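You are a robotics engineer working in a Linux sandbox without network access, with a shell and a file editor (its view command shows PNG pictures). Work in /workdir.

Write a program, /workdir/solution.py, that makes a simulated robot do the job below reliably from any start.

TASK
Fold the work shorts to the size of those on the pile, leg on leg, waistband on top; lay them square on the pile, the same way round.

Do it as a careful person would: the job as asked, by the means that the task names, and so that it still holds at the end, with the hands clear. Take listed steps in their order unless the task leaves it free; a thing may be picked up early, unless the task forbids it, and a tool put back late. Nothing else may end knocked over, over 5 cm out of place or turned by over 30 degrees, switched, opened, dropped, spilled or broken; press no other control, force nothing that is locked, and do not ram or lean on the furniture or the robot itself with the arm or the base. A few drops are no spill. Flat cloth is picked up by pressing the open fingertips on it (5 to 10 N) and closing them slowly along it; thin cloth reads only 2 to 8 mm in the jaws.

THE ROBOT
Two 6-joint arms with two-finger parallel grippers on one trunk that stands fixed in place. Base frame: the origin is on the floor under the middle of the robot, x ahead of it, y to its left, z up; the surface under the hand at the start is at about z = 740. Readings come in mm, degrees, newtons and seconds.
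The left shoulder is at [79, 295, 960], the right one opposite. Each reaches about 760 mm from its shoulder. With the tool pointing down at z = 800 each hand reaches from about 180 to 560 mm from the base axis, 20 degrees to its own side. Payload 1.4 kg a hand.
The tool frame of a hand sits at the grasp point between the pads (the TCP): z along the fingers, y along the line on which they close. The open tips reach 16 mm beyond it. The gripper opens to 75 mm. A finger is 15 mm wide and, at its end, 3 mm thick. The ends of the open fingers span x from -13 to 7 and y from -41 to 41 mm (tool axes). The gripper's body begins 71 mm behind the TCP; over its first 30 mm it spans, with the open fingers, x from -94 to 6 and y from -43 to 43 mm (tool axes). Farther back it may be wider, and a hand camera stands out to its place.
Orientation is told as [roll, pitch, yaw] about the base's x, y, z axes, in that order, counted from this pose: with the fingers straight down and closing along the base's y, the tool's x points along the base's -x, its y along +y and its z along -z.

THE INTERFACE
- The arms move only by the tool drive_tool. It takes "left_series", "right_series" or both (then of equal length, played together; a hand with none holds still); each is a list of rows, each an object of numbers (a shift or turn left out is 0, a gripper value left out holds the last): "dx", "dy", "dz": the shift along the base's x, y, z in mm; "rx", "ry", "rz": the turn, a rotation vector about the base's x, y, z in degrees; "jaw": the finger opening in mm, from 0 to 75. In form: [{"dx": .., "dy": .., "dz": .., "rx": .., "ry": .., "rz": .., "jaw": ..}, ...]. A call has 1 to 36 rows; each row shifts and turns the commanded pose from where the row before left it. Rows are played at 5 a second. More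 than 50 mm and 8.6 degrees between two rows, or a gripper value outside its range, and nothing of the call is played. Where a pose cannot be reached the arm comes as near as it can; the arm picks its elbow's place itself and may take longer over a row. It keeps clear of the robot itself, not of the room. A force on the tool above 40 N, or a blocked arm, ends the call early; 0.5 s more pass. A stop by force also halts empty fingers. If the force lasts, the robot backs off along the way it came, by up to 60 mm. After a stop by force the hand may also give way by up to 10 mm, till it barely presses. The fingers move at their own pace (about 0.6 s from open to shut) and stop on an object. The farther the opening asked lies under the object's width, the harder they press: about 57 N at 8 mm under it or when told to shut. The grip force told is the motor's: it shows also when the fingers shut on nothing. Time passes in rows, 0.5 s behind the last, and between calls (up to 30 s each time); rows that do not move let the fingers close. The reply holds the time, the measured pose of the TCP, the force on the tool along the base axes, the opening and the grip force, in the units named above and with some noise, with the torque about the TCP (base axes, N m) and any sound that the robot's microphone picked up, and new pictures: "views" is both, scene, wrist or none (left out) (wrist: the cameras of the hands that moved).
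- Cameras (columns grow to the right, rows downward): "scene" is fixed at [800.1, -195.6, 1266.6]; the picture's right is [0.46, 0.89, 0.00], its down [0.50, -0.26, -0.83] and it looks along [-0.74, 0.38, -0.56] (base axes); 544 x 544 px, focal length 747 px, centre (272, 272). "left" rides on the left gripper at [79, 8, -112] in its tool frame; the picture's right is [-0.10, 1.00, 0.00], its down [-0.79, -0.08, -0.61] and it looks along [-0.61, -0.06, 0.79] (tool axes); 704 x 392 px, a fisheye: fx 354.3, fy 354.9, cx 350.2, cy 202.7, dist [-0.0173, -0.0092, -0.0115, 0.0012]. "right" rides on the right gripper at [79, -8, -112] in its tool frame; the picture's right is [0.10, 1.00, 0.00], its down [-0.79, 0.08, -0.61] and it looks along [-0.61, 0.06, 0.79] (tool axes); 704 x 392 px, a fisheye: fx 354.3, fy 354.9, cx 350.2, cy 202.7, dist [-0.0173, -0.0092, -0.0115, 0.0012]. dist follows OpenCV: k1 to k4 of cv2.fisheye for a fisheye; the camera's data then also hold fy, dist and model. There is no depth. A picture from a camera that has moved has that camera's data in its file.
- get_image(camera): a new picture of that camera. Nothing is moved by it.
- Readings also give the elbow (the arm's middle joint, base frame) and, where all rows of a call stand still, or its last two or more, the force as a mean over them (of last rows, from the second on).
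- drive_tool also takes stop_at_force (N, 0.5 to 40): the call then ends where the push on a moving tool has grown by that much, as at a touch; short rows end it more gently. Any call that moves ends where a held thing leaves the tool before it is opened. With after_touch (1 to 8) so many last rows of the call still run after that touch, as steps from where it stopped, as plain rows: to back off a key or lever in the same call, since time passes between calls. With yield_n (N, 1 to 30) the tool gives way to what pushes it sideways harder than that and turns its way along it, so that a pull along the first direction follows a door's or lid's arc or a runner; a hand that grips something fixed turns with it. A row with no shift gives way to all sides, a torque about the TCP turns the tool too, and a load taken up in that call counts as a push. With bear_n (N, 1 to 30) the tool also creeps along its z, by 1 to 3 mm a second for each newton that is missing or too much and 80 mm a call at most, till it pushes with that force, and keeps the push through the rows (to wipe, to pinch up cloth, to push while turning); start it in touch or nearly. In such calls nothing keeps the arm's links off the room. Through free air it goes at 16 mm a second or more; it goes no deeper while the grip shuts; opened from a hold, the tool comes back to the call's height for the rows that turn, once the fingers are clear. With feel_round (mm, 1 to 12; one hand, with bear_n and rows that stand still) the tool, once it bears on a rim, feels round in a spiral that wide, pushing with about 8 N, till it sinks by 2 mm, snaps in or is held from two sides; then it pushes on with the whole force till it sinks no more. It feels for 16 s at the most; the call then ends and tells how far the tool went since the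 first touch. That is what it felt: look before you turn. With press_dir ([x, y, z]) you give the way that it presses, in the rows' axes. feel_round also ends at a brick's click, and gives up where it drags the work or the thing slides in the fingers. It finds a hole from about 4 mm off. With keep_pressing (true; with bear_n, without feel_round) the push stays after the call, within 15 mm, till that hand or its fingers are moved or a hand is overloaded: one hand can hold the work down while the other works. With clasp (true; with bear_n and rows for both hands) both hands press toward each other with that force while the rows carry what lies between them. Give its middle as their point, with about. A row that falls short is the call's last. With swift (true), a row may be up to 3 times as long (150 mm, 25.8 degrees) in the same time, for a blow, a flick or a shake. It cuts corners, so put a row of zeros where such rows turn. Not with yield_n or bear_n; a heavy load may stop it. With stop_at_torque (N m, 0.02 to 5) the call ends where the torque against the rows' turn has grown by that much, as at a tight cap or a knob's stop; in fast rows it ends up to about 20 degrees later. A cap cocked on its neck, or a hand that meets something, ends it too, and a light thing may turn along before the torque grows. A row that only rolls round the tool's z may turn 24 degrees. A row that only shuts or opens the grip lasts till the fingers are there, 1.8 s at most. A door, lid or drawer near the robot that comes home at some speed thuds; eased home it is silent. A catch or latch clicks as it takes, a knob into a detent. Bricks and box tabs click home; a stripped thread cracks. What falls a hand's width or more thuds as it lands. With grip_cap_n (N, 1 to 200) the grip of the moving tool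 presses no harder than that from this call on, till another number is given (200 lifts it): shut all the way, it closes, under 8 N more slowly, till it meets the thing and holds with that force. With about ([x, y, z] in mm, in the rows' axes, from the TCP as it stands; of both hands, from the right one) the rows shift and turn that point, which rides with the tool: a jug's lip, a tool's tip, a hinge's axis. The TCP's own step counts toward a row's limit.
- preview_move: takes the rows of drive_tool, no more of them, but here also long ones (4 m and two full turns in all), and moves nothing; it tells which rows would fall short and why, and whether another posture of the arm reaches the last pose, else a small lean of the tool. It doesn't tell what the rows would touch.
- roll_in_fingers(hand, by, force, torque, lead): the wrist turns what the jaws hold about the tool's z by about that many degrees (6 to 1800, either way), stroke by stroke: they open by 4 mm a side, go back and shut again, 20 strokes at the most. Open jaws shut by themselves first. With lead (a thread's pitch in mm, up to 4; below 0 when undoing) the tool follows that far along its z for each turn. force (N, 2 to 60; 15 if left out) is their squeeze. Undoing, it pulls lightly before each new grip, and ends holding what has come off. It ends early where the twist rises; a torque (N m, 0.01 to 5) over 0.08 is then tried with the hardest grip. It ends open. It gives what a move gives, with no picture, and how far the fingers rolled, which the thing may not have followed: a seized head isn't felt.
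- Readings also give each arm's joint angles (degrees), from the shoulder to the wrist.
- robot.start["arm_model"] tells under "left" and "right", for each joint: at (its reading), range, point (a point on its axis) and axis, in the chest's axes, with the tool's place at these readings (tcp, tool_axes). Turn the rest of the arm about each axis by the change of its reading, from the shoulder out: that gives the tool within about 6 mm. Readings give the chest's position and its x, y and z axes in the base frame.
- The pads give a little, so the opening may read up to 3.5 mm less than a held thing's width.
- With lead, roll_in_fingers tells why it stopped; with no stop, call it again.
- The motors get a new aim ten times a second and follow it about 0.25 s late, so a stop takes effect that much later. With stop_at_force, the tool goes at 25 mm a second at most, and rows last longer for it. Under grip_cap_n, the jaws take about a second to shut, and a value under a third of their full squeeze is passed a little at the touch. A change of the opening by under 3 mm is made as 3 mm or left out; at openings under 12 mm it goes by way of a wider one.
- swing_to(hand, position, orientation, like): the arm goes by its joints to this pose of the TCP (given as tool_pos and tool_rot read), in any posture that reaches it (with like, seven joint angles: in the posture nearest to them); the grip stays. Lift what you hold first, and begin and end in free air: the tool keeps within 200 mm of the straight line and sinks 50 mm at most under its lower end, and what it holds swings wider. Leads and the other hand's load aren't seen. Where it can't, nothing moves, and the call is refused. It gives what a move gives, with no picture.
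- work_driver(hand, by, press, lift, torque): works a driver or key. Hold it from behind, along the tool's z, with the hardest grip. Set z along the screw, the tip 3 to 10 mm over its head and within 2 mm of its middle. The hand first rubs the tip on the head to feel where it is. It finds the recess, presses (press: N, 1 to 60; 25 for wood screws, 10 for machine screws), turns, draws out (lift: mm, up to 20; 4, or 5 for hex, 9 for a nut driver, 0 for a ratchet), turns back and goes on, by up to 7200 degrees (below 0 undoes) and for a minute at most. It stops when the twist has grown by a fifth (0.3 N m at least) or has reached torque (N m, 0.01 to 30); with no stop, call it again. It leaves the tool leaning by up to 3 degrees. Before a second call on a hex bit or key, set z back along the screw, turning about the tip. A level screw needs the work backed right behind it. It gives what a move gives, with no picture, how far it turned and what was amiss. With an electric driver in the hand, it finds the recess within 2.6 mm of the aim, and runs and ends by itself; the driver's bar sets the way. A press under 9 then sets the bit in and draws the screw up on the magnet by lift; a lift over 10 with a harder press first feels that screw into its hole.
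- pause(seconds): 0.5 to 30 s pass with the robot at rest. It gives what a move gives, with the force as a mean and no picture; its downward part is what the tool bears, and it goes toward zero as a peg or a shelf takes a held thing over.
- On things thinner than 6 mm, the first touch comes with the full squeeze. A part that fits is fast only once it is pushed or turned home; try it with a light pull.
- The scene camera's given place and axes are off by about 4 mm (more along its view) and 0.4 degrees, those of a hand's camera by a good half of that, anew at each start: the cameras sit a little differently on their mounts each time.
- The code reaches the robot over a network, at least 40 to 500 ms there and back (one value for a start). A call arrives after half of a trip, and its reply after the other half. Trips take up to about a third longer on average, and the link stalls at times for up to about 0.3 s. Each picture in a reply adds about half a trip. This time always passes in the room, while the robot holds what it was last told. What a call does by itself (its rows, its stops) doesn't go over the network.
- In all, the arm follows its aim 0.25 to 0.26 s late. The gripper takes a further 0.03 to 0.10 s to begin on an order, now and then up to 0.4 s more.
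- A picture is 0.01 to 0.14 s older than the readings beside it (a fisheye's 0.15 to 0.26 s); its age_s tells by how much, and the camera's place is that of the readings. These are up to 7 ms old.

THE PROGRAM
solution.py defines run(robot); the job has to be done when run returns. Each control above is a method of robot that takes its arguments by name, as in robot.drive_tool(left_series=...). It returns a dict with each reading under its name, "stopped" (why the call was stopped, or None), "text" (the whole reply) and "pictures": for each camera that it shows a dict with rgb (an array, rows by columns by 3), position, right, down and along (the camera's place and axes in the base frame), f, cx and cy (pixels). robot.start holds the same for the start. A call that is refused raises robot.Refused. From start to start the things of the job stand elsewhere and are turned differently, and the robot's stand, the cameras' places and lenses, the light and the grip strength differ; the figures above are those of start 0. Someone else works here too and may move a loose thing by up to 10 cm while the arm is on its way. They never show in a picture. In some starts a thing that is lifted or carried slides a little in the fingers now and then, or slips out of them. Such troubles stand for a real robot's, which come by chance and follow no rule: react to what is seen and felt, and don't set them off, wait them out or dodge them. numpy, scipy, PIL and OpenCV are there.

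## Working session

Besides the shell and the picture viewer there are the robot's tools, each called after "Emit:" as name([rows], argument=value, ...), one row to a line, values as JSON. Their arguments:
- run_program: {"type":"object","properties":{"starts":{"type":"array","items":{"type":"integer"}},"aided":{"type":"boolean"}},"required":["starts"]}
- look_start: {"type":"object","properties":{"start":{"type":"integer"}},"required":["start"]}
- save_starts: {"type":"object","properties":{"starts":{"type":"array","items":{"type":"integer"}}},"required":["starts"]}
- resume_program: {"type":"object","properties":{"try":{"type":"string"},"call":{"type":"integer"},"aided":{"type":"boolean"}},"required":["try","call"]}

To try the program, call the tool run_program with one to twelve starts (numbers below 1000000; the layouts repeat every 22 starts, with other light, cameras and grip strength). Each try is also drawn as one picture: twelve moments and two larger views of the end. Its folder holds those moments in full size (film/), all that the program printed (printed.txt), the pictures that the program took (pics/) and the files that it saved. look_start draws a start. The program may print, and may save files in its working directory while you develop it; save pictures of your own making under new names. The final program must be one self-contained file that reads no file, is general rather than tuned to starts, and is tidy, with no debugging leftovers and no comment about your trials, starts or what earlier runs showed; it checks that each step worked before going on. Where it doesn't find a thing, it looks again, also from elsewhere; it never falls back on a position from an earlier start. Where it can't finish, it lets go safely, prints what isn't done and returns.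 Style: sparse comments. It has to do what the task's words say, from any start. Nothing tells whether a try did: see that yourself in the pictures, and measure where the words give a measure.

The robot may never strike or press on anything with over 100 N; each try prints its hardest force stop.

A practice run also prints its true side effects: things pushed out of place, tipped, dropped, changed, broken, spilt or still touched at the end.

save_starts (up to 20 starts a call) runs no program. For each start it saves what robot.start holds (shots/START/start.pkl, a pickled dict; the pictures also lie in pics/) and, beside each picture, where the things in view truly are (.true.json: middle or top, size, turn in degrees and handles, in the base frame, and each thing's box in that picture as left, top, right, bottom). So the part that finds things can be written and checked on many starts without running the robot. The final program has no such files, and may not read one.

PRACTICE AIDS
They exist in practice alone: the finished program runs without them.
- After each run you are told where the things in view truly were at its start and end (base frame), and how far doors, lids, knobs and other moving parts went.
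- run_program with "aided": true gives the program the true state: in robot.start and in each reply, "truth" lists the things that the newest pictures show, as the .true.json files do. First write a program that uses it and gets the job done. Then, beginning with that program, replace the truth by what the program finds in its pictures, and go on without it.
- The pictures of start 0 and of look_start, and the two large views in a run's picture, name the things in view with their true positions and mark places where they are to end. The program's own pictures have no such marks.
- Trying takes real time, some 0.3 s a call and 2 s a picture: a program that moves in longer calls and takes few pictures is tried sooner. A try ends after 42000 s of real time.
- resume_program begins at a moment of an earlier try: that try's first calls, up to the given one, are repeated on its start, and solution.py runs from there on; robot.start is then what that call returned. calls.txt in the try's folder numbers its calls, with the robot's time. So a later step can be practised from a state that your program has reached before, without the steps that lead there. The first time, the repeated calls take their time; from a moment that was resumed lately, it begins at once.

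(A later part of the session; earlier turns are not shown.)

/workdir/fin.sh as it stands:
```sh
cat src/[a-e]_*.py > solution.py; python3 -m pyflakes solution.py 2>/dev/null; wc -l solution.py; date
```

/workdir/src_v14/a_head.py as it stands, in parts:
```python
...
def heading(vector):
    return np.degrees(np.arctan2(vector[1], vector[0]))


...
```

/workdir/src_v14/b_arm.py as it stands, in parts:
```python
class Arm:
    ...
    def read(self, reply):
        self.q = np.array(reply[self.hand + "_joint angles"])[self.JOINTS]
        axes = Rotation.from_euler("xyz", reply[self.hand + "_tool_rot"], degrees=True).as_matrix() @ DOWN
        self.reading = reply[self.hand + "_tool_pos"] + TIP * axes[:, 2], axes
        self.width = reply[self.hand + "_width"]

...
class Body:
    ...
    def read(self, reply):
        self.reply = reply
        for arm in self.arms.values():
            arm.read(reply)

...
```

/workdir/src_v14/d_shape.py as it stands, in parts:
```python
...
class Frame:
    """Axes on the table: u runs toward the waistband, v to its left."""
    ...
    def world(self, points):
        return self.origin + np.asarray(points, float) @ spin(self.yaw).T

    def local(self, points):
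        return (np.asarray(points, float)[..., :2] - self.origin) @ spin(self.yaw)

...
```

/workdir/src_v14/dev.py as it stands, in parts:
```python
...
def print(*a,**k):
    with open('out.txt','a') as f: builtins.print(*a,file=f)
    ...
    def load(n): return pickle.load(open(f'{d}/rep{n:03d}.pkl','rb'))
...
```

View /workdir/tmp/a.png

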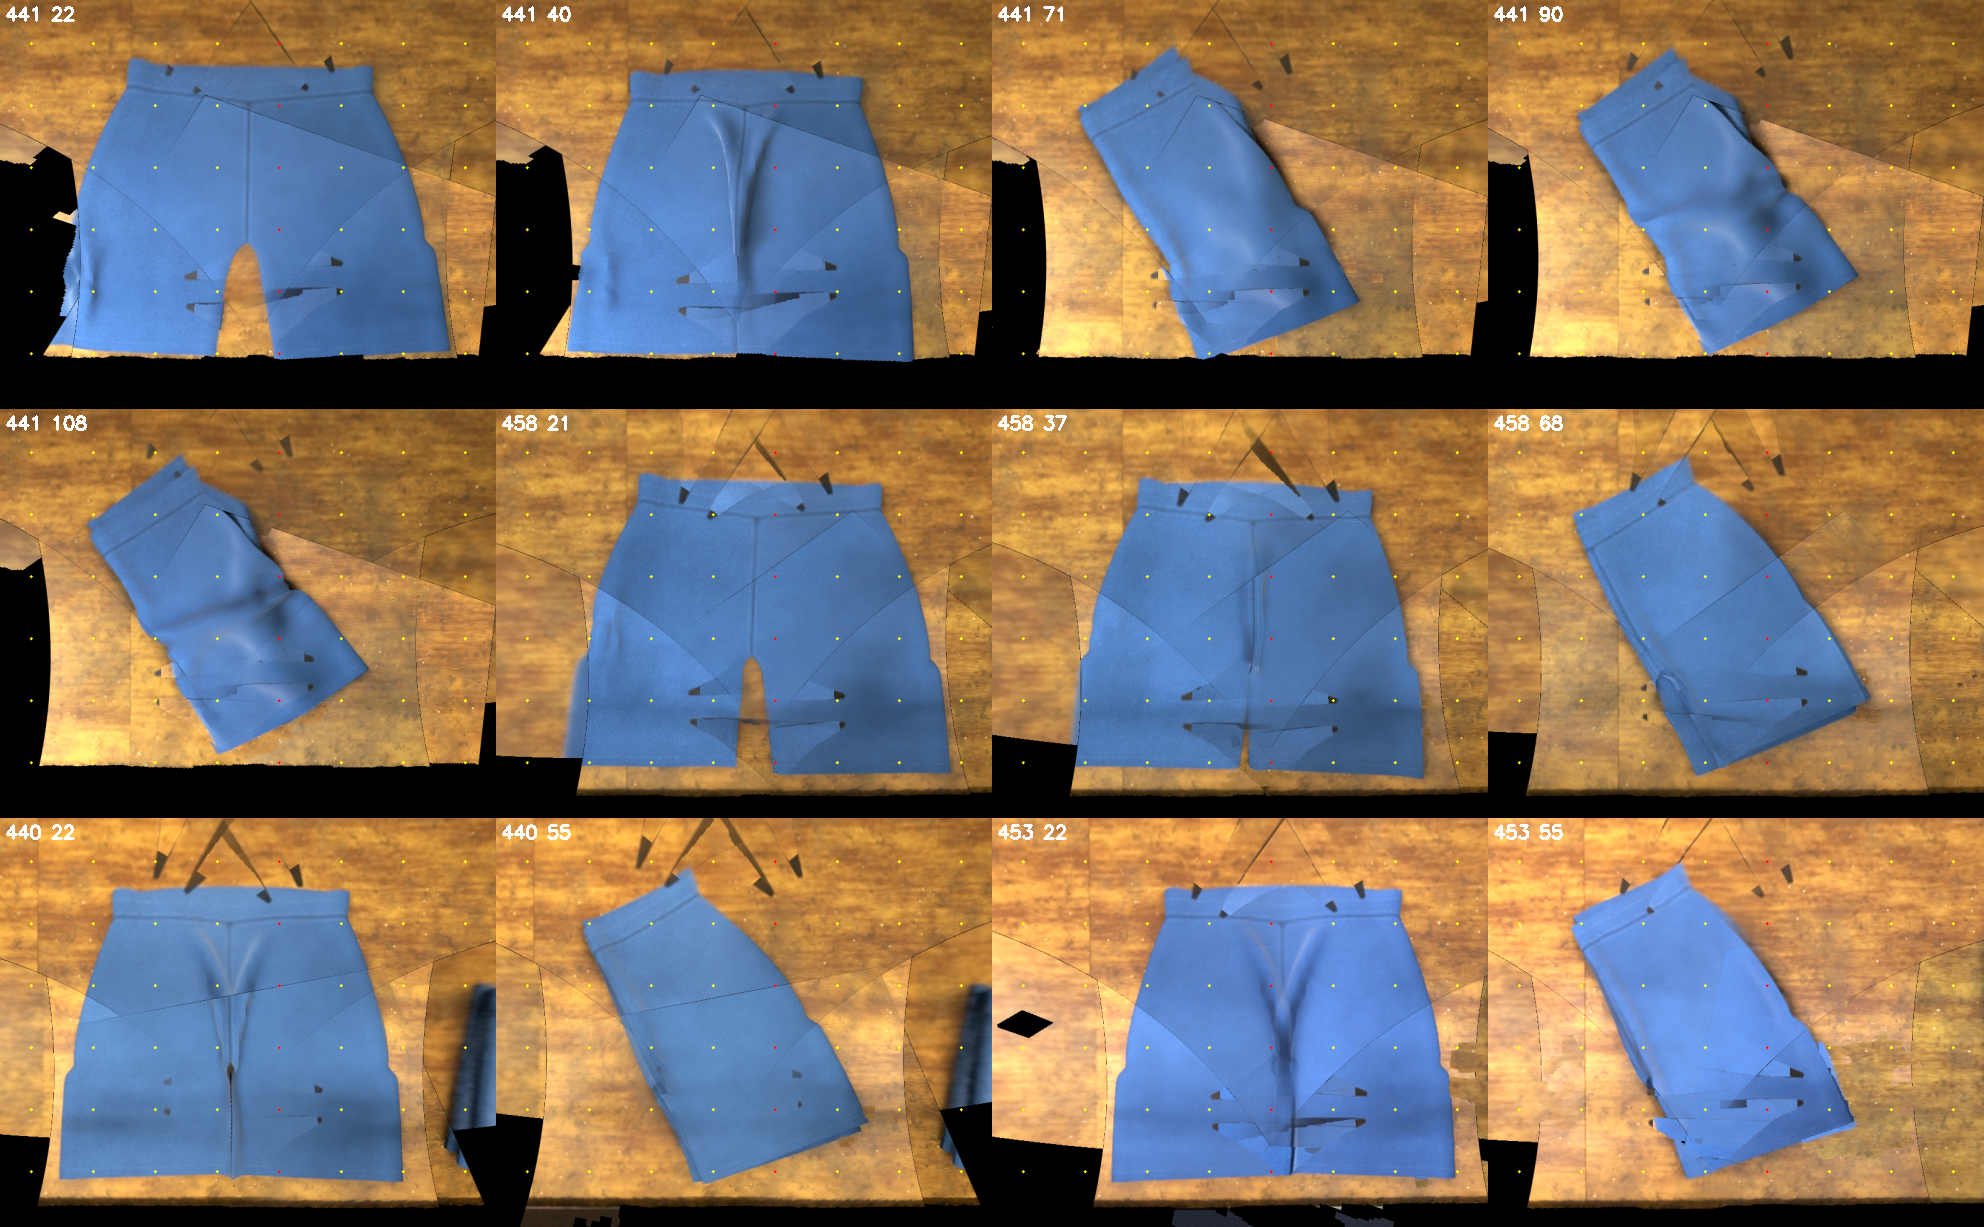

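```bash
cd /workdir && python3 - <<'EOF'
import cv2,glob,numpy as np
d='runs/046_start441/pics/'
def L(n):
    im=cv2.imread(d+n+'.png'); cv2.putText(im,n,(5,20),0,.7,(0,255,255),2); return im
r1=np.hstack([cv2.resize(L(n),(704,704)) for n in ('044_scene','073_scene','092_scene')])
r2=np.hstack([L(n) for n in ('076_left','076_right','072_right')])
r3=np.hstack([L(n) for n in ('023_left','041_left','071_right')])
cv2.imwrite('tmp/b.png',cv2.resize(np.vstack([r1,r2,r3]),None,fx=.9,fy=.9))
EOF
sed -n 48,62p runs/046_start441/calls.txt
```

```text
48 131.2 s drive_tool
49 133.9 s drive_tool
50 137.0 s drive_tool
51 140.6 s drive_tool
52 142.2 s drive_tool
53 144.6 s drive_tool
54 147.9 s drive_tool
55 153.2 s drive_tool
56 161.9 s drive_tool
57 165.1 s drive_tool
58 171.4 s drive_tool
59 173.2 s drive_tool
60 177.0 s drive_tool
61 178.1 s drive_tool
62 179.7 s drive_tool
```

View /workdir/tmp/b.png

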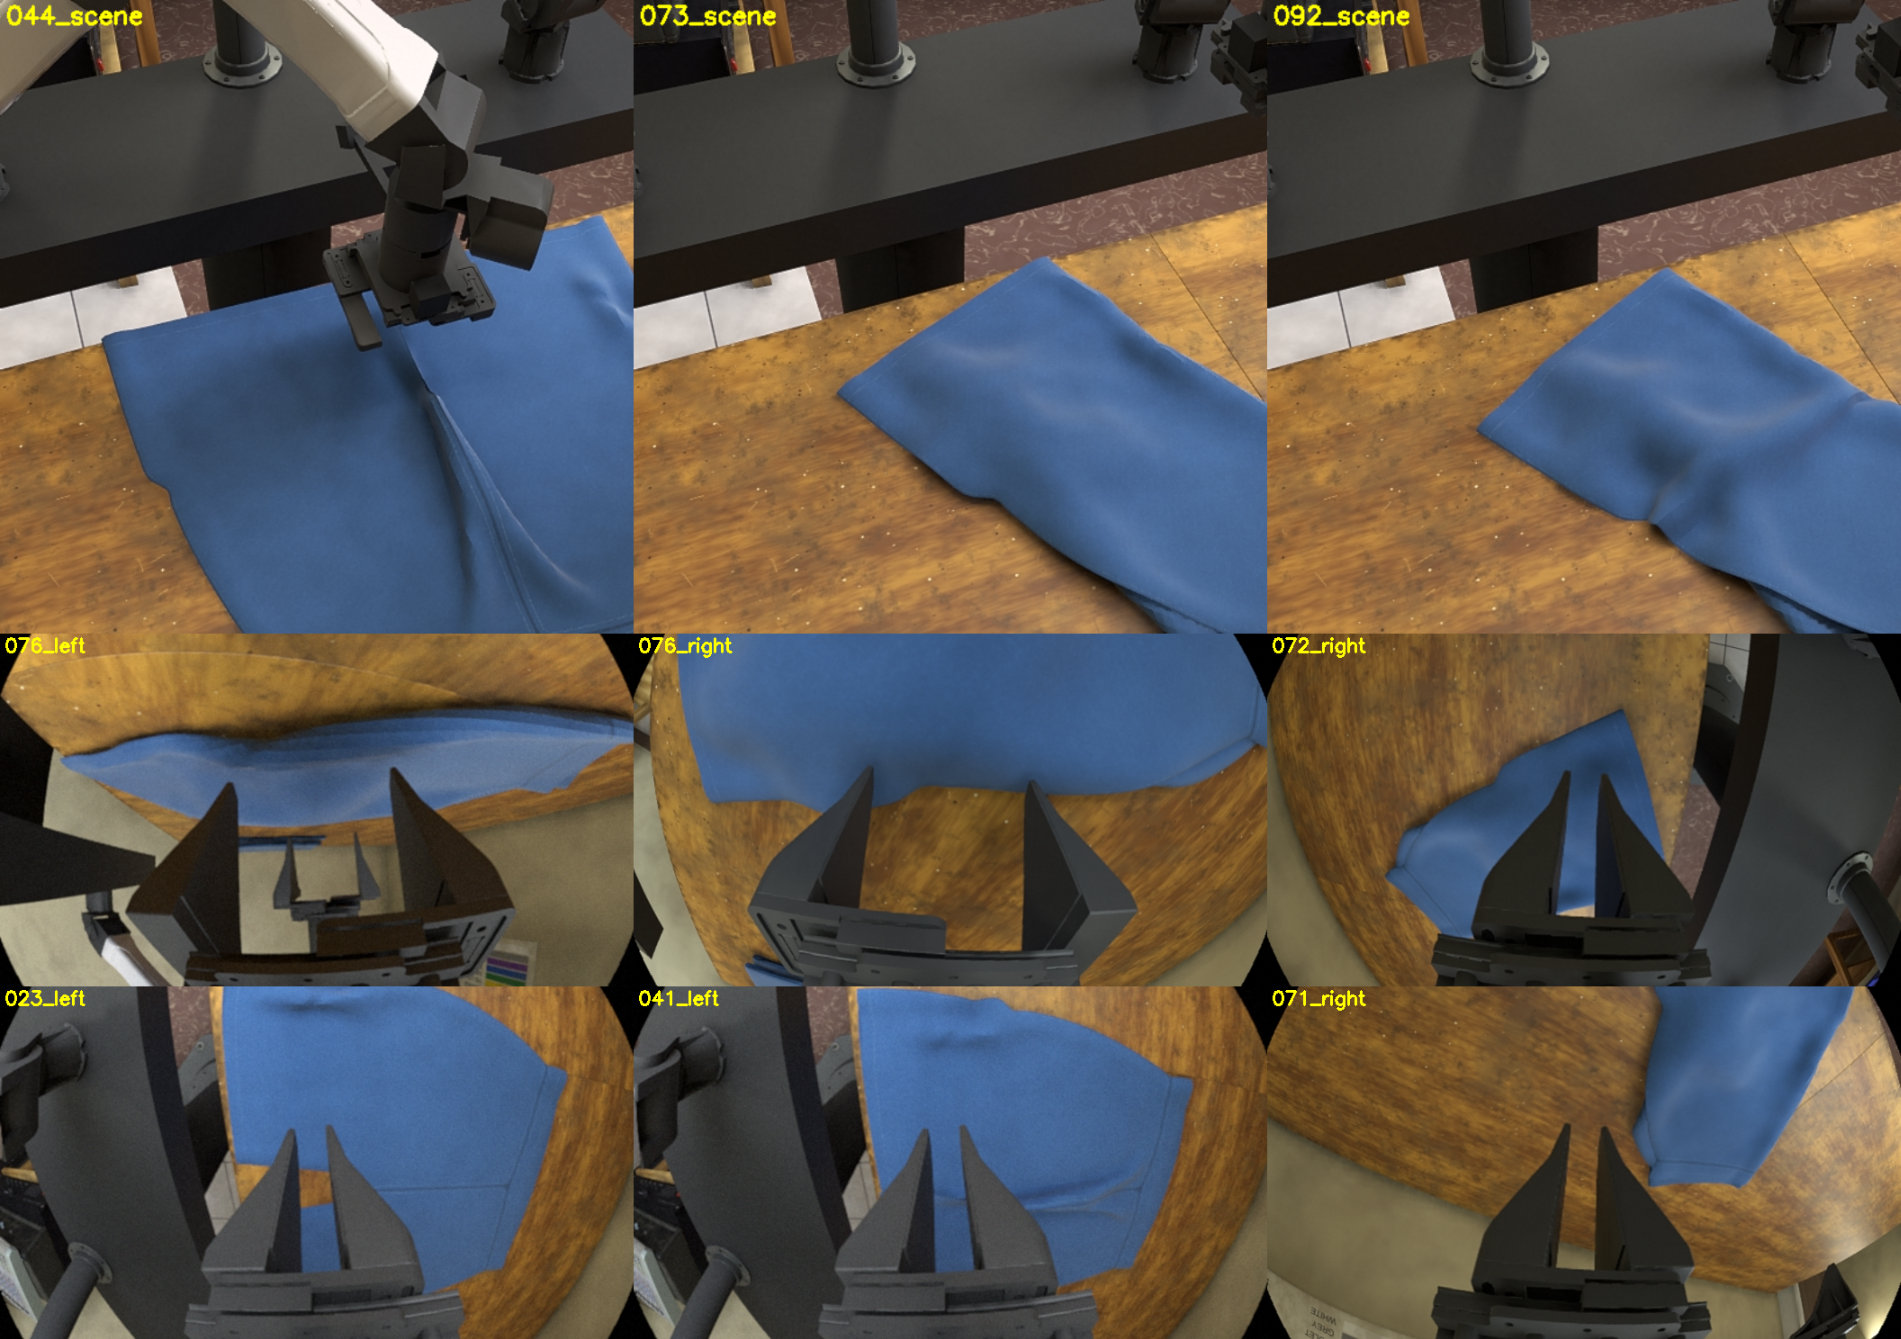

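```bash
cd /workdir && sed -n 28,52p runs/046_start441/calls.txt | tr '\n' ';'; echo; cat > t76.py <<'EOF'
import glob,pickle,re,numpy as np
for d in sorted(glob.glob('runs/0[34]*/log.pkl')):
    if int(d[5:8])<36: continue
    L=pickle.load(open(d,'rb')); T=open(d[:-7]+'out.txt').read()
    seq=[]; on=False
    idx=[i for i,l in enumerate(L) if set(l['series'])=={'left','right'} and [r.get('jaw') for r in l['series']['right']]==[25,50]]
    if not idx: continue
    i=idx[0]; j=i-1
    while L[j]['right_width']<15: j-=1
    h=re.search(r'HALF.*?(\(\[\[.*)',T)
    print(d[5:-8],int(d.split('start')[1][:-8])%22,'R',[L[k]['right_width'] for k in (j+1,j+2,j+3,i-6,i-5,i-4,i-3,i-2,i-1)],'L',[L[k]['left_width'] for k in (i-6,i-4,i-1)],h and h[1][:32])
EOF
python3 t76.py
cat > solution.py <<'EOF'
def run(robot):
    s=robot.start
    print({k:s[k] for k in s if 'width' in k or 'pos' in k or k=='t'})
    for c in ('scene','right','left'): robot.get_image(camera=c)
EOF
```

```text
28 80.0 s drive_tool;29 81.4 s drive_tool;30 84.0 s drive_tool;31 90.1 s drive_tool;32 96.1 s drive_tool;33 97.8 s drive_tool;34 100.5 s drive_tool;35 101.5 s drive_tool;36 103.8 s drive_tool;37 105.2 s drive_tool;38 108.4 s drive_tool;39 110.0 s drive_tool;40 112.0 s drive_tool;41 114.7 s drive_tool;42 115.9 s drive_tool;43 116.9 s drive_tool;44 118.5 s drive_tool;45 119.9 s drive_tool;46 123.1 s drive_tool;47 125.1 s drive_tool;48 131.2 s drive_tool;49 133.9 s drive_tool;50 137.0 s drive_tool;51 140.6 s drive_tool;52 142.2 s drive_tool;
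038_start164 10 R [4.2, 4.2, 4.2, 4.2, 4.2, 4.1, 4.1, 4.1, 4.1] L [5.1, 4.9, 4.9] ([[6, -307], [38, -302], [477, -
038_start179 3 R [3.8, 3.7, 3.7, 3.7, 3.7, 3.7, 3.7, 3.7, 3.8] L [5.0, 4.8, 4.8] ([[10, -305], [12, -309], [473, 
038_start186 10 R [3.6, 3.6, 3.6, 3.6, 3.6, 3.6, 3.6, 3.6, 3.6] L [5.0, 4.8, 4.8] ([[16, -321], [10, -316], [485, 
038_start188 12 R [3.4, 3.2, 3.2, 3.2, 3.2, 3.2, 3.2, 3.2, 3.2] L [8.8, 7.5, 7.5] ([[12, -301], [-4, -285], [475, 
038_start191 15 R [4.6, 4.3, 4.3, 4.3, 4.3, 4.3, 4.3, 4.3, 4.6] L [8.4, 4.9, 4.9] ([[46, -316], [8, -315], [477, -
038_start202 4 R [6.9, 3.9, 3.9, 3.9, 3.9, 3.9, 3.9, 3.9, 3.9] L [7.2, 6.9, 7.0] ([[11, -311], [7, -306], [482, -
038_start278 14 R [4.6, 4.4, 4.4, 4.4, 4.4, 4.1, 4.1, 4.1, 4.1] L [6.9, 6.7, 6.7] ([[3, -308], [22, -307], [483, -
038_start280 16 R [7.0, 3.4, 3.4, 3.5, 3.4, 3.4, 3.4, 3.4, 3.4] L [8.6, 7.4, 7.4] ([[17, -316], [3, -312], [477, -
038_start288 2 R [4.3, 4.1, 4.1, 4.1, 4.1, 4.1, 4.1, 4.1, 4.3] L [7.8, 6.4, 6.4] ([[10, -315], [11, -318], [482, 
038_start290 4 R [3.2, 3.2, 3.2, 3.2, 3.2, 3.2, 3.2, 3.2, 3.2] L [5.1, 5.1, 4.8] ([[19, -315], [4, -311], [478, -
040_start296 10 R [8.0, 3.5, 3.5, 3.5, 3.5, 3.5, 3.5, 3.5, 3.5] L [7.3, 7.0, 7.0] ([[3, -315], [6, -312], [479, -1
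040_start297 11 R [8.4, 7.8, 7.8, 7.8, 7.8, 7.0, 7.0, 7.0, 7.0] L [6.5, 6.5, 6.5] ([[9, -316], [4, -308], [478, -1
040_start298 12 R [4.5, 4.5, 4.5, 4.5, 4.5, 4.3, 4.3, 4.3, 4.3] L [5.5, 5.2, 5.2] ([[0, -311], [9, -316], [482, -1
040_start299 13 R [4.8, 4.5, 4.5, 4.5, 4.5, 4.5, 4.5, 4.5, 4.5] L [6.5, 4.8, 4.8] ([[-3, -303], [4, -316], [478, -
040_start300 14 R [3.8, 3.8, 3.8, 3.8, 3.8, 3.8, 3.8, 3.8, 3.8] L [7.5, 7.0, 7.2] ([[4, -314], [5, -321], [479, -1
040_start301 15 R [7.5, 6.8, 6.8, 4.0, 4.0, 3.9, 3.9, 3.9, 3.9] L [8.8, 7.3, 7.4] ([[11, -307], [2, -300], [475, -
040_start302 16 R [4.5, 4.5, 4.5, 4.5, 4.5, 4.2, 4.2, 4.2, 4.2] L [6.1, 5.1, 5.1] ([[5, -311], [3, -301], [474, -1
040_start303 17 R [5.3, 5.3, 5.3, 5.1, 5.1, 4.8, 4.8, 4.8, 4.8] L [5.9, 4.8, 4.8] ([[-5, -302], [13, -318], [485, 
040_start305 19 R [4.9, 4.7, 4.7, 4.7, 4.7, 4.7, 4.7, 4.7, 4.7] L [8.3, 7.5, 7.5] ([[1, -309], [9, -318], [481, -1
040_start306 20 R [3.5, 3.5, 3.5, 3.5, 3.5, 3.5, 3.5, 3.5, 3.5] L [7.9, 7.3, 7.3] ([[1, -310], [9, -318], [483, -1
040_start307 21 R [5.8, 3.6, 3.6, 3.6, 3.6, 3.6, 3.6, 3.6, 3.6] L [8.9, 8.5, 8.5] ([[9, -314], [6, -318], [481, -1
040_start320 12 R [5.1, 5.1, 5.1, 5.1, 5.1, 5.1, 5.1, 5.1, 5.1] L [9.0, 8.6, 8.6] ([[-8, -302], [21, -303], [485, 
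042_start330 0 R [6.4, 6.0, 5.3, 5.2, 5.2, 5.0, 5.0, 5.0, 5.0] L [6.4, 5.9, 6.0] ([[29, -315], [2, -314], [477, -
042_start331 1 R [4.0, 4.0, 4.0, 4.0, 4.0, 4.0, 4.0, 4.0, 4.0] L [5.7, 5.5, 5.1] ([[0, -309], [9, -314], [480, -1
042_start332 2 R [3.8, 3.8, 3.8, 3.8, 3.8, 3.8, 3.8, 3.8, 3.8] L [5.9, 5.4, 5.7] ([[14, -291], [13, -316], [478, 
042_start333 3 R [3.6, 3.6, 3.6, 3.6, 3.6, 3.6, 3.6, 3.6, 3.6] L [7.0, 6.7, 6.7] ([[7, -307], [7, -312], [481, -1
042_start334 4 R [3.9, 3.9, 3.9, 3.9, 3.9, 3.9, 3.9, 3.9, 3.9] L [5.1, 5.0, 5.0] ([[4, -305], [5, -317], [479, -1
042_start335 5 R [3.7, 3.7, 3.7, 3.7, 3.7, 3.7, 3.7, 3.7, 3.7] L [8.2, 4.8, 4.8] ([[4, -318], [3, -314], [479, -1
042_start338 8 R [3.8, 3.8, 3.8, 3.8, 3.8, 3.8, 3.8, 3.8, 3.8] L [8.7, 7.3, 7.3] ([[-2, -303], [14, -319], [486, 
042_start339 9 R [3.6, 3.6, 3.6, 3.6, 3.6, 3.6, 3.6, 3.6, 3.6] L [7.8, 7.3, 7.5] ([[-3, -301], [3, -315], [475, -
042_start340 10 R [3.9, 3.9, 3.9, 3.9, 3.9, 3.9, 3.9, 3.9, 3.9] L [8.1, 7.2, 7.2] ([[2, -316], [11, -316], [481, -
042_start341 11 R [3.6, 3.6, 3.6, 3.6, 3.6, 3.6, 3.6, 3.6, 3.6] L [7.6, 7.4, 7.4] ([[-2, -299], [13, -324], [483, 
042_start342 12 R [6.8, 6.8, 6.5, 6.5, 6.5, 6.0, 5.8, 5.8, 5.8] L [6.8, 5.5, 5.7] ([[-1, -313], [42, -317], [463, 
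042_start345 15 R [4.0, 4.0, 4.0, 4.0, 4.0, 4.0, 4.0, 4.0, 4.0] L [5.0, 4.7, 4.7] ([[-4, -280], [3, -318], [479, -
043_start352 0 R [5.0, 3.6, 3.6, 3.6, 3.6, 3.6, 3.6, 3.6, 3.6] L [5.5, 5.3, 5.2] ([[-1, -303], [10, -319], [483, 
043_start353 1 R [4.9, 4.9, 4.9, 4.9, 4.9, 4.5, 4.5, 4.5, 4.5] L [5.2, 5.2, 5.2] ([[5, -314], [7, -306], [475, -1
043_start354 2 R [3.7, 3.7, 3.7, 3.7, 3.7, 3.7, 3.7, 3.7, 3.7] L [6.2, 5.1, 5.1] ([[2, -312], [8, -310], [483, -1
043_start355 3 R [3.6, 3.6, 3.6, 3.6, 3.6, 3.6, 3.6, 3.6, 3.6] L [8.8, 7.8, 7.8] ([[1, -310], [4, -316], [479, -1
043_start356 4 R [8.0, 7.7, 7.7, 7.7, 7.7, 7.7, 7.7, 7.7, 7.7] L [6.4, 5.8, 6.1] ([[2, -312], [30, -318], [473, -
043_start357 5 R [8.8, 3.6, 3.6, 3.6, 3.6, 3.6, 3.6, 3.6, 3.8] L [8.3, 7.1, 7.3] ([[7, -319], [3, -313], [478, -1
043_start360 8 R [3.6, 3.6, 3.6, 3.6, 3.6, 3.6, 3.6, 3.6, 3.6] L [7.4, 6.8, 7.0] ([[4, -311], [11, -315], [485, -
043_start361 9 R [7.8, 7.8, 7.8, 7.8, 7.8, 7.0, 7.0, 7.0, 7.0] L [5.5, 5.2, 5.2] ([[0, -313], [7, -310], [465, -1
043_start362 10 R [3.7, 3.7, 3.7, 3.7, 3.7, 3.7, 3.7, 3.7, 3.7] L [7.1, 6.8, 6.8] ([[4, -320], [3, -312], [480, -1
043_start363 11 R [4.0, 3.8, 3.8, 3.8, 3.8, 3.8, 3.8, 3.8, 3.8] L [7.4, 7.0, 7.2] ([[7, -306], [8, -305], [478, -1
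043_start364 12 R [4.8, 4.8, 4.8, 4.8, 4.8, 4.4, 4.4, 4.4, 4.4] L [5.2, 5.2, 5.2] ([[-2, -310], [-1, -301], [473, 
043_start373 21 R [4.1, 4.1, 4.1, 4.1, 4.1, 4.1, 4.1, 4.1, 4.1] L [4.8, 4.8, 4.8] ([[-13, -280], [10, -306], [484,
```

Emit:
resume_program(try="046_start441", call=48)

```text
start 441: the program ran to its end; ended at 133 s after 3 calls; force stops 0; side effects: work shorts is still touched; picture: runs/047_start441/film.png
truly, at the start (base frame, mm): work shorts middle [478.0, -70.0, 743.0], its own corners (two of the hem, then the upper outer ends) [[240.0, 247.0, 747.0], [240.0, -387.0, 746.0], [720.0, -268.0, 747.0], [719.0, 125.0, 751.0]], the middle of its top edge [720.0, -70.0, 742.0], 100% lying open; folded work shorts middle [464.0, -594.0, 764.0], turned -81.0 degrees; folded work shorts middle [469.0, -587.0, 748.0], turned -84.0 degrees
truly, at the end (base frame, mm): work shorts middle [470.0, -158.0, 873.0], its own corners (two of the hem, then the upper outer ends) [[234.0, -74.0, 744.0], [300.0, -312.0, 776.0], [658.0, -90.0, 805.0], [677.0, -51.0, 795.0]], the middle of its top edge [664.0, -48.0, 973.0], 24% lying open; folded work shorts middle [464.0, -594.0, 764.0], turned -81.0 degrees; folded work shorts middle [469.0, -587.0, 748.0], turned -84.0 degrees
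{'t': 131.2, 'left_tool_pos': [643.9, -67.6, 972.7], 'left_width': 7.2, 'right_tool_pos': [340.5, -265.3, 1032.3], 'right_width': 6.1, 'chest position': [-0.0, 0.1, 959.9]}
```

Emit:
resume_program(try="046_start441", call=38)

```text
start 441: the program ran to its end; ended at 110 s after 3 calls; force stops 0; side effects: work shorts is still touched; picture: runs/048_start441/film.png
truly, at the start (base frame, mm): work shorts middle [478.0, -70.0, 743.0], its own corners (two of the hem, then the upper outer ends) [[240.0, 247.0, 747.0], [240.0, -387.0, 746.0], [720.0, -268.0, 747.0], [719.0, 125.0, 751.0]], the middle of its top edge [720.0, -70.0, 742.0], 100% lying open; folded work shorts middle [464.0, -594.0, 764.0], turned -81.0 degrees; folded work shorts middle [469.0, -587.0, 748.0], turned -84.0 degrees
truly, at the end (base frame, mm): work shorts middle [418.0, 52.0, 744.0], its own corners (two of the hem, then the upper outer ends) [[170.0, 289.0, 753.0], [160.0, -181.0, 724.0], [646.0, -142.0, 745.0], [649.0, 238.0, 750.0]], the middle of its top edge [664.0, 49.0, 742.0], 88% lying open
{'t': 108.4, 'left_tool_pos': [512.1, 334.1, 930.8], 'left_width': 74.9, 'right_tool_pos': [257.9, 46.0, 760.6], 'right_width': 8.4, 'chest position': [-0.1, 0.1, 959.9]}
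```

```bash
cd /workdir && sh fin.sh; ls runs/047_start441/pics runs/048_start441/pics; python3 - <<'EOF'
import cv2,glob,numpy as np
rows=[]
for d in ('048','047'):
    fs=[sorted(glob.glob(f'runs/{d}_start441/pics/*_{c}.png'))[-1] for c in ('scene','right','left')]
    ims=[cv2.imread(f) for f in fs]
    rows.append(np.hstack([ims[0]]+[np.pad(i,((0,544-392),(0,0),(0,0))) for i in ims[1:]]))
cv2.imwrite('tmp/b.png',np.vstack(rows))
EOF
```

```text
1209 solution.py
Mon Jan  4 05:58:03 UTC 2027
runs/047_start441/pics:
070_scene.json
070_scene.png
071_right.json
071_right.png
072_left.json
072_left.png

runs/048_start441/pics:
057_scene.json
057_scene.png
058_right.json
058_right.png
059_left.json
059_left.png
```

View /workdir/tmp/b.png

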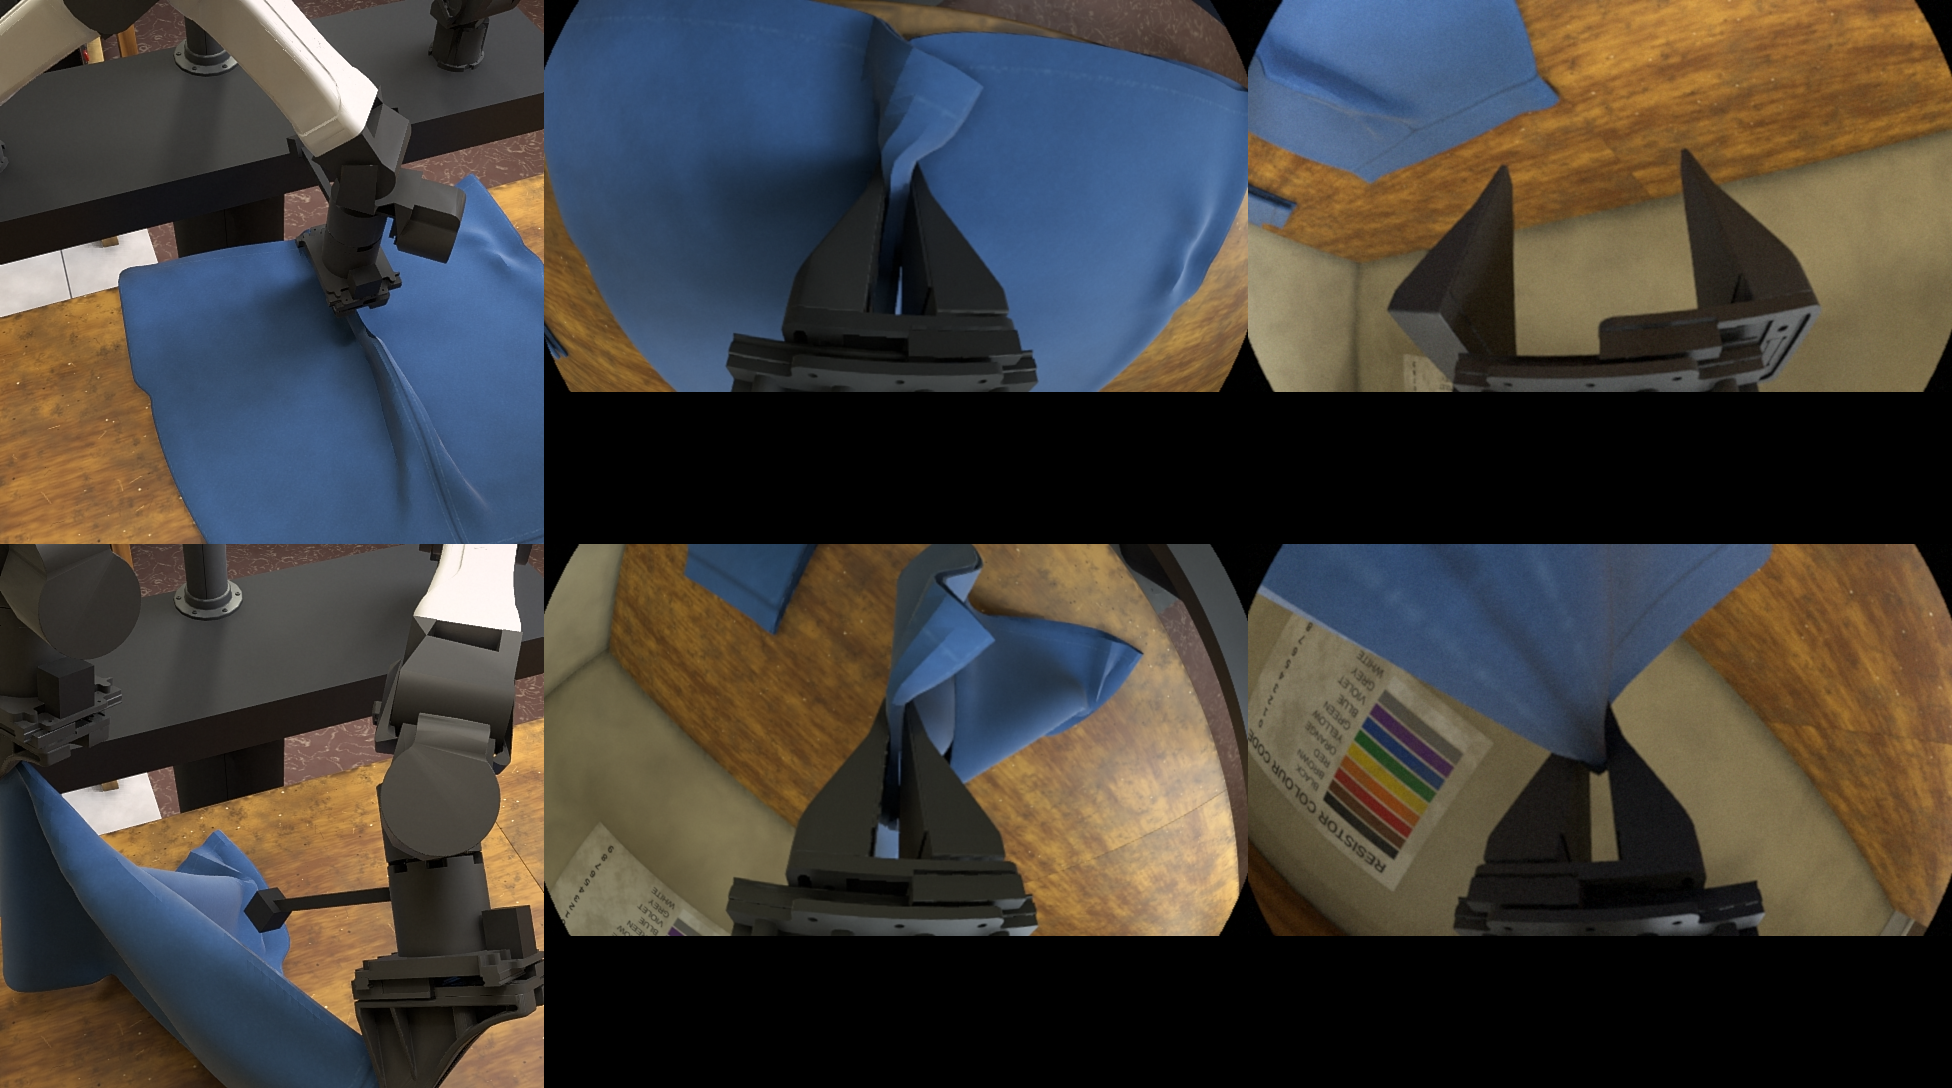

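```bash
cd /workdir && cat > t77.py <<'EOF'
import glob,pickle,re
exec(''.join(open(f).read() for f in sorted(glob.glob('src/[a-e]_*.py'))))
np.set_printoptions(precision=0,suppress=True,linewidth=220)
def pts(l):
    for t in l.get('truth') or []:
        if t['name']=='work shorts': return np.array(t['own_corners']+[t['neck']])
rows=[]
for d in sorted(glob.glob('runs/0[34]*/log.pkl')):
    if int(d[5:8])<38: continue
    L=pickle.load(open(d,'rb')); T=open(d[:-7]+'out.txt').read()
    if 'OUT' not in T: continue
    g=eval(re.findall(r'GRIP (\{.*)',T)[-1]); h=re.findall(r'HALF \[\s*(\S+)\s+(\S+?)\s*\] (\S+) \S+ \[\s*(\S+)\s+(\S+?)\s*\] (.*)',T)
    if not h or len(g)<2: continue
    h=h[-1]; H=Frame([float(h[0]),float(h[1])],float(h[2])); P=np.array(eval(h[5])[0],float)
    gl,gr=H.local(g['left'][0]),H.local(g['right'][0])
    n=int(re.findall(r'#(\d+)',T[:T.rfind('GRIP')])[-1])
    after=[(l,pts(l)) for l in L[n:] if pts(l) is not None]
    l,hang=after[0]; E=after[-1][1]
    def shear(E):
        # heading of the hem corner's place in the waist half's own axes
        w=E[2:4,:2].mean(0); yaw=heading(w-E[4,:2])-heading(P[2:4].mean(0)-P[4])
        return Frame(w,yaw).local(E[:2].mean(0))+P[2:4].mean(0)-[200,0]
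    R=np.array(eval(re.findall(r'REL (\[\[.*?\]\])',T)[-1]),float)
    a=heading(gl-gr)-90; F=Frame(gr,a); pred=F.world(F.local(P[:2].mean(0))*[-1,1])-[200,0]
    k=int(d.split('start')[1][:-8])
    zl=l['left_tool_pos'][2]-hang[4,2]; zw=l['right_tool_pos'][2]-hang[2:4,2].mean(); zh=l['right_tool_pos'][2]-hang[:2,2].mean()
    dv=R[:2,1].mean()-R[2:4,1].mean()
    print(d[5:8],k,'%2d'%(k%22),'gl',gl,'gr',gr,'a %.1f'%a,'w',g['left'][2],g['right'][2],'pred',pred,'mid',shear(after[1][1]),'end',shear(E),'hang',np.array([zl,zw,zh]),'dv',dv,'hem',R[:2].ravel(),'neck',R[4])
    rows.append([k%22,a,*pred,*shear(after[1][1]),*shear(E),zl,zw,zh,dv,*R[:2].mean(0),*R[4],*gl,*gr,g['left'][2],g['right'][2],*P[:2].mean(0),*P[4],*P[2:4].mean(0)])
A=np.array(rows); names='lay a pu pv mu mv eu ev zl zw zh dv hu hv nu nv glu glv gru grv wl wr Hu Hv Nu Nv Wu Wv'.split()
C=np.corrcoef(A.T)
for i,n in enumerate(names): print(n,'mean %.1f sd %.1f'%(A[:,i].mean(),A[:,i].std()),'corr dv %.2f ev %.2f'%(C[i,11],C[i,7]))
EOF
python3 t77.py
```

```text
040 296 10 gl [220. -32.] gr [ 218. -241.] a -0.6 w 6.6 6.6 pred [ 230. -318.] mid [ 240. -299.] end [ 205. -305.] hang [251. 250. 193.] dv -125.0 hem [ 219. -294.  203. -294.] neck [266.  10.]
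040 297 11 gl [221. -33.] gr [ 215. -239.] a -1.8 w 7.3 7.8 pred [ 218. -325.] mid [ 295. -320.] end [ 206. -312.] hang [243. 244. 183.] dv -120.5 hem [ 190. -337.  182. -321.] neck [281. -24.]
040 298 12 gl [219. -32.] gr [ 203. -242.] a -4.5 w 6.8 10.0 pred [ 187. -344.] mid [ 296. -344.] end [ 162. -333.] hang [243. 297. 214.] dv -155.0 hem [ 193. -320.  165. -322.] neck [275.   1.]
040 299 13 gl [215. -32.] gr [ 214. -238.] a -0.1 w 8.0 8.0 pred [ 228. -310.] mid [ 304. -286.] end [ 217. -308.] hang [243. 245. 199.] dv -119.5 hem [ 211. -313.  190. -323.] neck [281. -20.]
040 300 14 gl [219. -31.] gr [ 218. -241.] a -0.4 w 7.0 7.5 pred [ 230. -320.] mid [ 255. -297.] end [ 221. -293.] hang [235. 239. 206.] dv -104.5 hem [ 233. -297.  191. -318.] neck [271. -21.]
040 301 15 gl [223. -28.] gr [ 217. -240.] a -1.5 w 9.1 8.7 pred [ 224. -314.] mid [ 267. -303.] end [ 212. -296.] hang [256. 249. 189.] dv -106.5 hem [ 206. -317.  195. -308.] neck [283. -25.]
040 302 16 gl [218. -32.] gr [ 213. -236.] a -1.4 w 7.0 7.0 pred [ 218. -316.] mid [ 195. -307.] end [ 207. -310.] hang [245. 241. 182.] dv -128.5 hem [ 215. -309.  201. -293.] neck [270.   7.]
040 303 17 gl [219. -36.] gr [ 213. -236.] a -1.6 w 7.7 7.9 pred [ 218. -321.] mid [ 291. -308.] end [ 205. -324.] hang [222. 244. 187.] dv -136.5 hem [ 205. -317.  180. -316.] neck [270.   0.]
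040 305 19 gl [217. -34.] gr [ 219. -239.] a 0.7 w 7.3 6.5 pred [ 235. -309.] mid [ 252. -315.] end [ 207. -309.] hang [230. 243. 193.] dv -128.5 hem [ 217. -295.  195. -308.] neck [259.  11.]
040 306 20 gl [222. -30.] gr [ 215. -242.] a -1.9 w 7.5 5.9 pred [ 220. -327.] mid [ 280. -331.] end [ 201. -317.] hang [238. 250. 201.] dv -133.0 hem [ 211. -320.  183. -324.] neck [265. -10.]
040 307 21 gl [218. -33.] gr [ 215. -238.] a -0.8 w 7.9 6.7 pred [ 221. -322.] mid [ 240. -311.] end [ 209. -314.] hang [240. 239. 191.] dv -126.0 hem [ 202. -320.  183. -330.] neck [270. -17.]
040 320 12 gl [221. -34.] gr [ 203. -242.] a -5.0 w 6.2 6.2 pred [ 186. -336.] mid [ 237. -348.] end [ 161. -333.] hang [246. 293. 195.] dv -147.0 hem [ 179. -319.  128. -325.] neck [277.   2.]
042 330  0 gl [220. -31.] gr [ 210. -240.] a -2.8 w 5.0 8.7 pred [ 196. -333.] mid [ 305. -304.] end [ 210. -304.] hang [200. 237. 190.] dv -112.5 hem [ 200. -308.  195. -310.] neck [274. -16.]
042 331  1 gl [215. -35.] gr [ 216. -241.] a 0.2 w 6.9 9.1 pred [ 228. -310.] mid [ 286. -306.] end [ 223. -302.] hang [237. 244. 197.] dv -115.5 hem [ 216. -323.  192. -325.] neck [277. -21.]
042 332  2 gl [216. -33.] gr [ 215. -239.] a -0.4 w 7.3 7.0 pred [ 216. -306.] mid [ 251. -313.] end [ 220. -305.] hang [229. 244. 203.] dv -126.0 hem [ 248. -281.  203. -296.] neck [234.   2.]
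042 333  3 gl [217. -33.] gr [ 213. -242.] a -1.0 w 9.8 7.2 pred [ 217. -317.] mid [ 295. -301.] end [ 207. -307.] hang [236. 244. 187.] dv -120.0 hem [ 198. -339.  173. -335.] neck [277. -36.]
042 334  4 gl [225. -32.] gr [ 212. -240.] a -3.5 w 6.6 7.6 pred [ 209. -336.] mid [ 254. -315.] end [ 215. -316.] hang [228. 249. 202.] dv -136.5 hem [ 221. -287.  201. -300.] neck [237.  24.]
042 335  5 gl [215. -33.] gr [ 213. -241.] a -0.5 w 8.8 10.2 pred [ 222. -320.] mid [ 290. -317.] end [ 218. -321.] hang [244. 248. 199.] dv -131.0 hem [ 209. -329.  194. -323.] neck [269. -16.]
042 338  8 gl [218. -32.] gr [ 221. -237.] a 0.9 w 7.6 9.2 pred [ 238. -305.] mid [ 287. -307.] end [ 227. -292.] hang [251. 241. 192.] dv -98.5 hem [ 217. -308.  193. -317.] neck [290. -31.]
042 339  9 gl [218. -35.] gr [ 214. -242.] a -1.2 w 8.1 6.0 pred [ 225. -317.] mid [ 221. -313.] end [ 202. -313.] hang [226. 251. 204.] dv -133.5 hem [ 216. -299.  197. -309.] neck [260.  16.]
042 340 10 gl [217. -35.] gr [ 217. -242.] a 0.1 w 6.9 6.9 pred [ 229. -315.] mid [ 294. -314.] end [ 210. -314.] hang [235. 243. 188.] dv -127.5 hem [ 212. -327.  189. -326.] neck [283. -17.]
042 341 11 gl [218. -33.] gr [ 219. -237.] a 0.4 w 7.0 6.8 pred [ 235. -308.] mid [ 226. -304.] end [ 223. -299.] hang [249. 240. 192.] dv -105.5 hem [ 217. -317.  186. -326.] neck [287. -38.]
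042 342 12 gl [220. -33.] gr [ 206. -242.] a -3.8 w 8.2 7.2 pred [ 179. -339.] mid [ 236. -344.] end [ 132. -337.] hang [246. 287. 180.] dv -152.0 hem [ 181. -332.  117. -320.] neck [269.   5.]
042 345 15 gl [223. -32.] gr [ 216. -237.] a -1.9 w 6.5 7.6 pred [ 228. -314.] mid [ 265. -298.] end [ 238. -285.] hang [238. 236. 204.] dv -103.0 hem [ 245. -257.  215. -282.] neck [241.  13.]
043 352  0 gl [223. -33.] gr [ 216. -237.] a -2.0 w 6.6 7.2 pred [ 222. -325.] mid [ 313. -302.] end [ 215. -304.] hang [220. 246. 193.] dv -118.5 hem [ 214. -304.  193. -312.] neck [267.   1.]
043 353  1 gl [216. -35.] gr [ 210. -240.] a -1.7 w 8.0 9.8 pred [ 210. -322.] mid [ 197. -294.] end [ 177. -316.] hang [238. 254. 181.] dv -126.0 hem [ 170. -329.  161. -311.] neck [276. -18.]
043 354  2 gl [220. -35.] gr [ 217. -236.] a -1.0 w 8.3 8.3 pred [ 226. -318.] mid [ 284. -312.] end [ 199. -314.] hang [209. 244. 182.] dv -133.0 hem [ 199. -317.  177. -321.] neck [260.  -7.]
043 355  3 gl [217. -31.] gr [ 217. -239.] a 0.2 w 8.5 8.2 pred [ 233. -312.] mid [ 218. -296.] end [ 227. -296.] hang [236. 244. 207.] dv -112.5 hem [ 235. -291.  200. -302.] neck [254.   0.]
043 356  4 gl [218. -37.] gr [ 214. -243.] a -1.1 w 7.4 6.7 pred [ 208. -323.] mid [ 239. -303.] end [ 208. -313.] hang [230. 241. 194.] dv -124.0 hem [ 204. -326.  191. -311.] neck [264. -14.]
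043 357  5 gl [219. -33.] gr [ 214. -235.] a -1.4 w 7.0 8.0 pred [ 219. -326.] mid [ 281. -308.] end [ 215. -298.] hang [244. 251. 196.] dv -108.0 hem [ 211. -298.  196. -300.] neck [277.  -7.]
043 360  8 gl [227. -34.] gr [ 219. -239.] a -2.3 w 6.7 6.8 pred [ 224. -330.] mid [ 297. -328.] end [ 207. -314.] hang [236. 247. 194.] dv -131.5 hem [ 208. -314.  184. -325.] neck [265.  -7.]
043 361  9 gl [213. -36.] gr [ 207. -239.] a -1.7 w 8.1 9.2 pred [ 206. -324.] mid [ 196. -298.] end [ 196. -313.] hang [247. 254. 193.] dv -129.5 hem [ 208. -320.  201. -303.] neck [268.   3.]
043 362 10 gl [225. -36.] gr [ 217. -240.] a -2.3 w 7.1 8.5 pred [ 224. -333.] mid [ 284. -312.] end [ 214. -315.] hang [232. 234. 188.] dv -123.5 hem [ 203. -317.  188. -302.] neck [261.  -3.]
043 363 11 gl [220. -29.] gr [ 214. -237.] a -1.6 w 6.6 8.3 pred [ 216. -317.] mid [ 228. -305.] end [ 206. -300.] hang [252. 247. 179.] dv -116.0 hem [ 207. -313.  187. -291.] neck [275.  -7.]
043 364 12 gl [226. -38.] gr [ 203. -236.] a -6.9 w 7.8 6.3 pred [ 165. -349.] mid [ 256. -333.] end [ 144. -330.] hang [224. 291. 202.] dv -149.0 hem [ 184. -311.  151. -323.] neck [269.   4.]
043 373 21 gl [218. -33.] gr [ 217. -242.] a -0.4 w 7.2 7.0 pred [ 234. -296.] mid [ 267. -307.] end [ 224. -299.] hang [250. 240. 200.] dv -113.0 hem [ 231. -285.  194. -313.] neck [262. -16.]
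lay mean 9.6 sd 6.0 corr dv -0.10 ev -0.08
a mean -1.5 sd 1.6 corr dv 0.65 ev 0.65
pu mean 217.4 sd 16.3 corr dv 0.70 ev 0.72
pv mean -321.0 sd 11.2 corr dv 0.66 ev 0.70
mu mean 261.8 sd 32.8 corr dv 0.10 ev 0.02
mv mean -311.3 sd 14.2 corr dv 0.74 ev 0.74
eu mean 204.7 sd 22.4 corr dv 0.81 ev 0.83
ev mean -310.1 sd 11.9 corr dv 0.95 ev 1.00
zl mean 237.0 sd 11.9 corr dv 0.17 ev 0.14
zw mean 249.7 sd 15.7 corr dv -0.74 ev -0.72
zh mean 193.8 sd 8.4 corr dv -0.03 ev 0.09
dv mean -124.3 sd 13.6 corr dv 1.00 ev 0.95
hu mean 197.3 sd 17.1 corr dv 0.62 ev 0.76
hv mean -311.9 sd 13.5 corr dv 0.33 ev 0.53
nu mean 268.4 sd 12.4 corr dv 0.17 ev -0.03
nv mean -7.6 sd 14.6 corr dv -0.51 ev -0.31
glu mean 219.4 sd 3.2 corr dv -0.16 ev -0.12
glv mean -33.2 sd 2.0 corr dv 0.38 ev 0.43
gru mean 213.9 sd 4.6 corr dv 0.71 ev 0.72
grv mean -239.4 sd 2.1 corr dv 0.24 ev 0.27
wl mean 7.4 sd 0.9 corr dv -0.06 ev -0.10
wr mean 7.7 sd 1.1 corr dv 0.17 ev 0.07
Hu mean 6.2 sd 4.8 corr dv -0.32 ev -0.38
Hv mean -310.6 sd 5.2 corr dv 0.12 ev 0.23
Nu mean 466.6 sd 4.3 corr dv 0.14 ev 0.08
Nv mean -2.7 sd 5.0 corr dv 0.05 ev 0.09
Wu mean 475.0 sd 3.3 corr dv 0.23 ev 0.15
Wv mean -183.6 sd 2.7 corr dv -0.02 ev 0.10
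```

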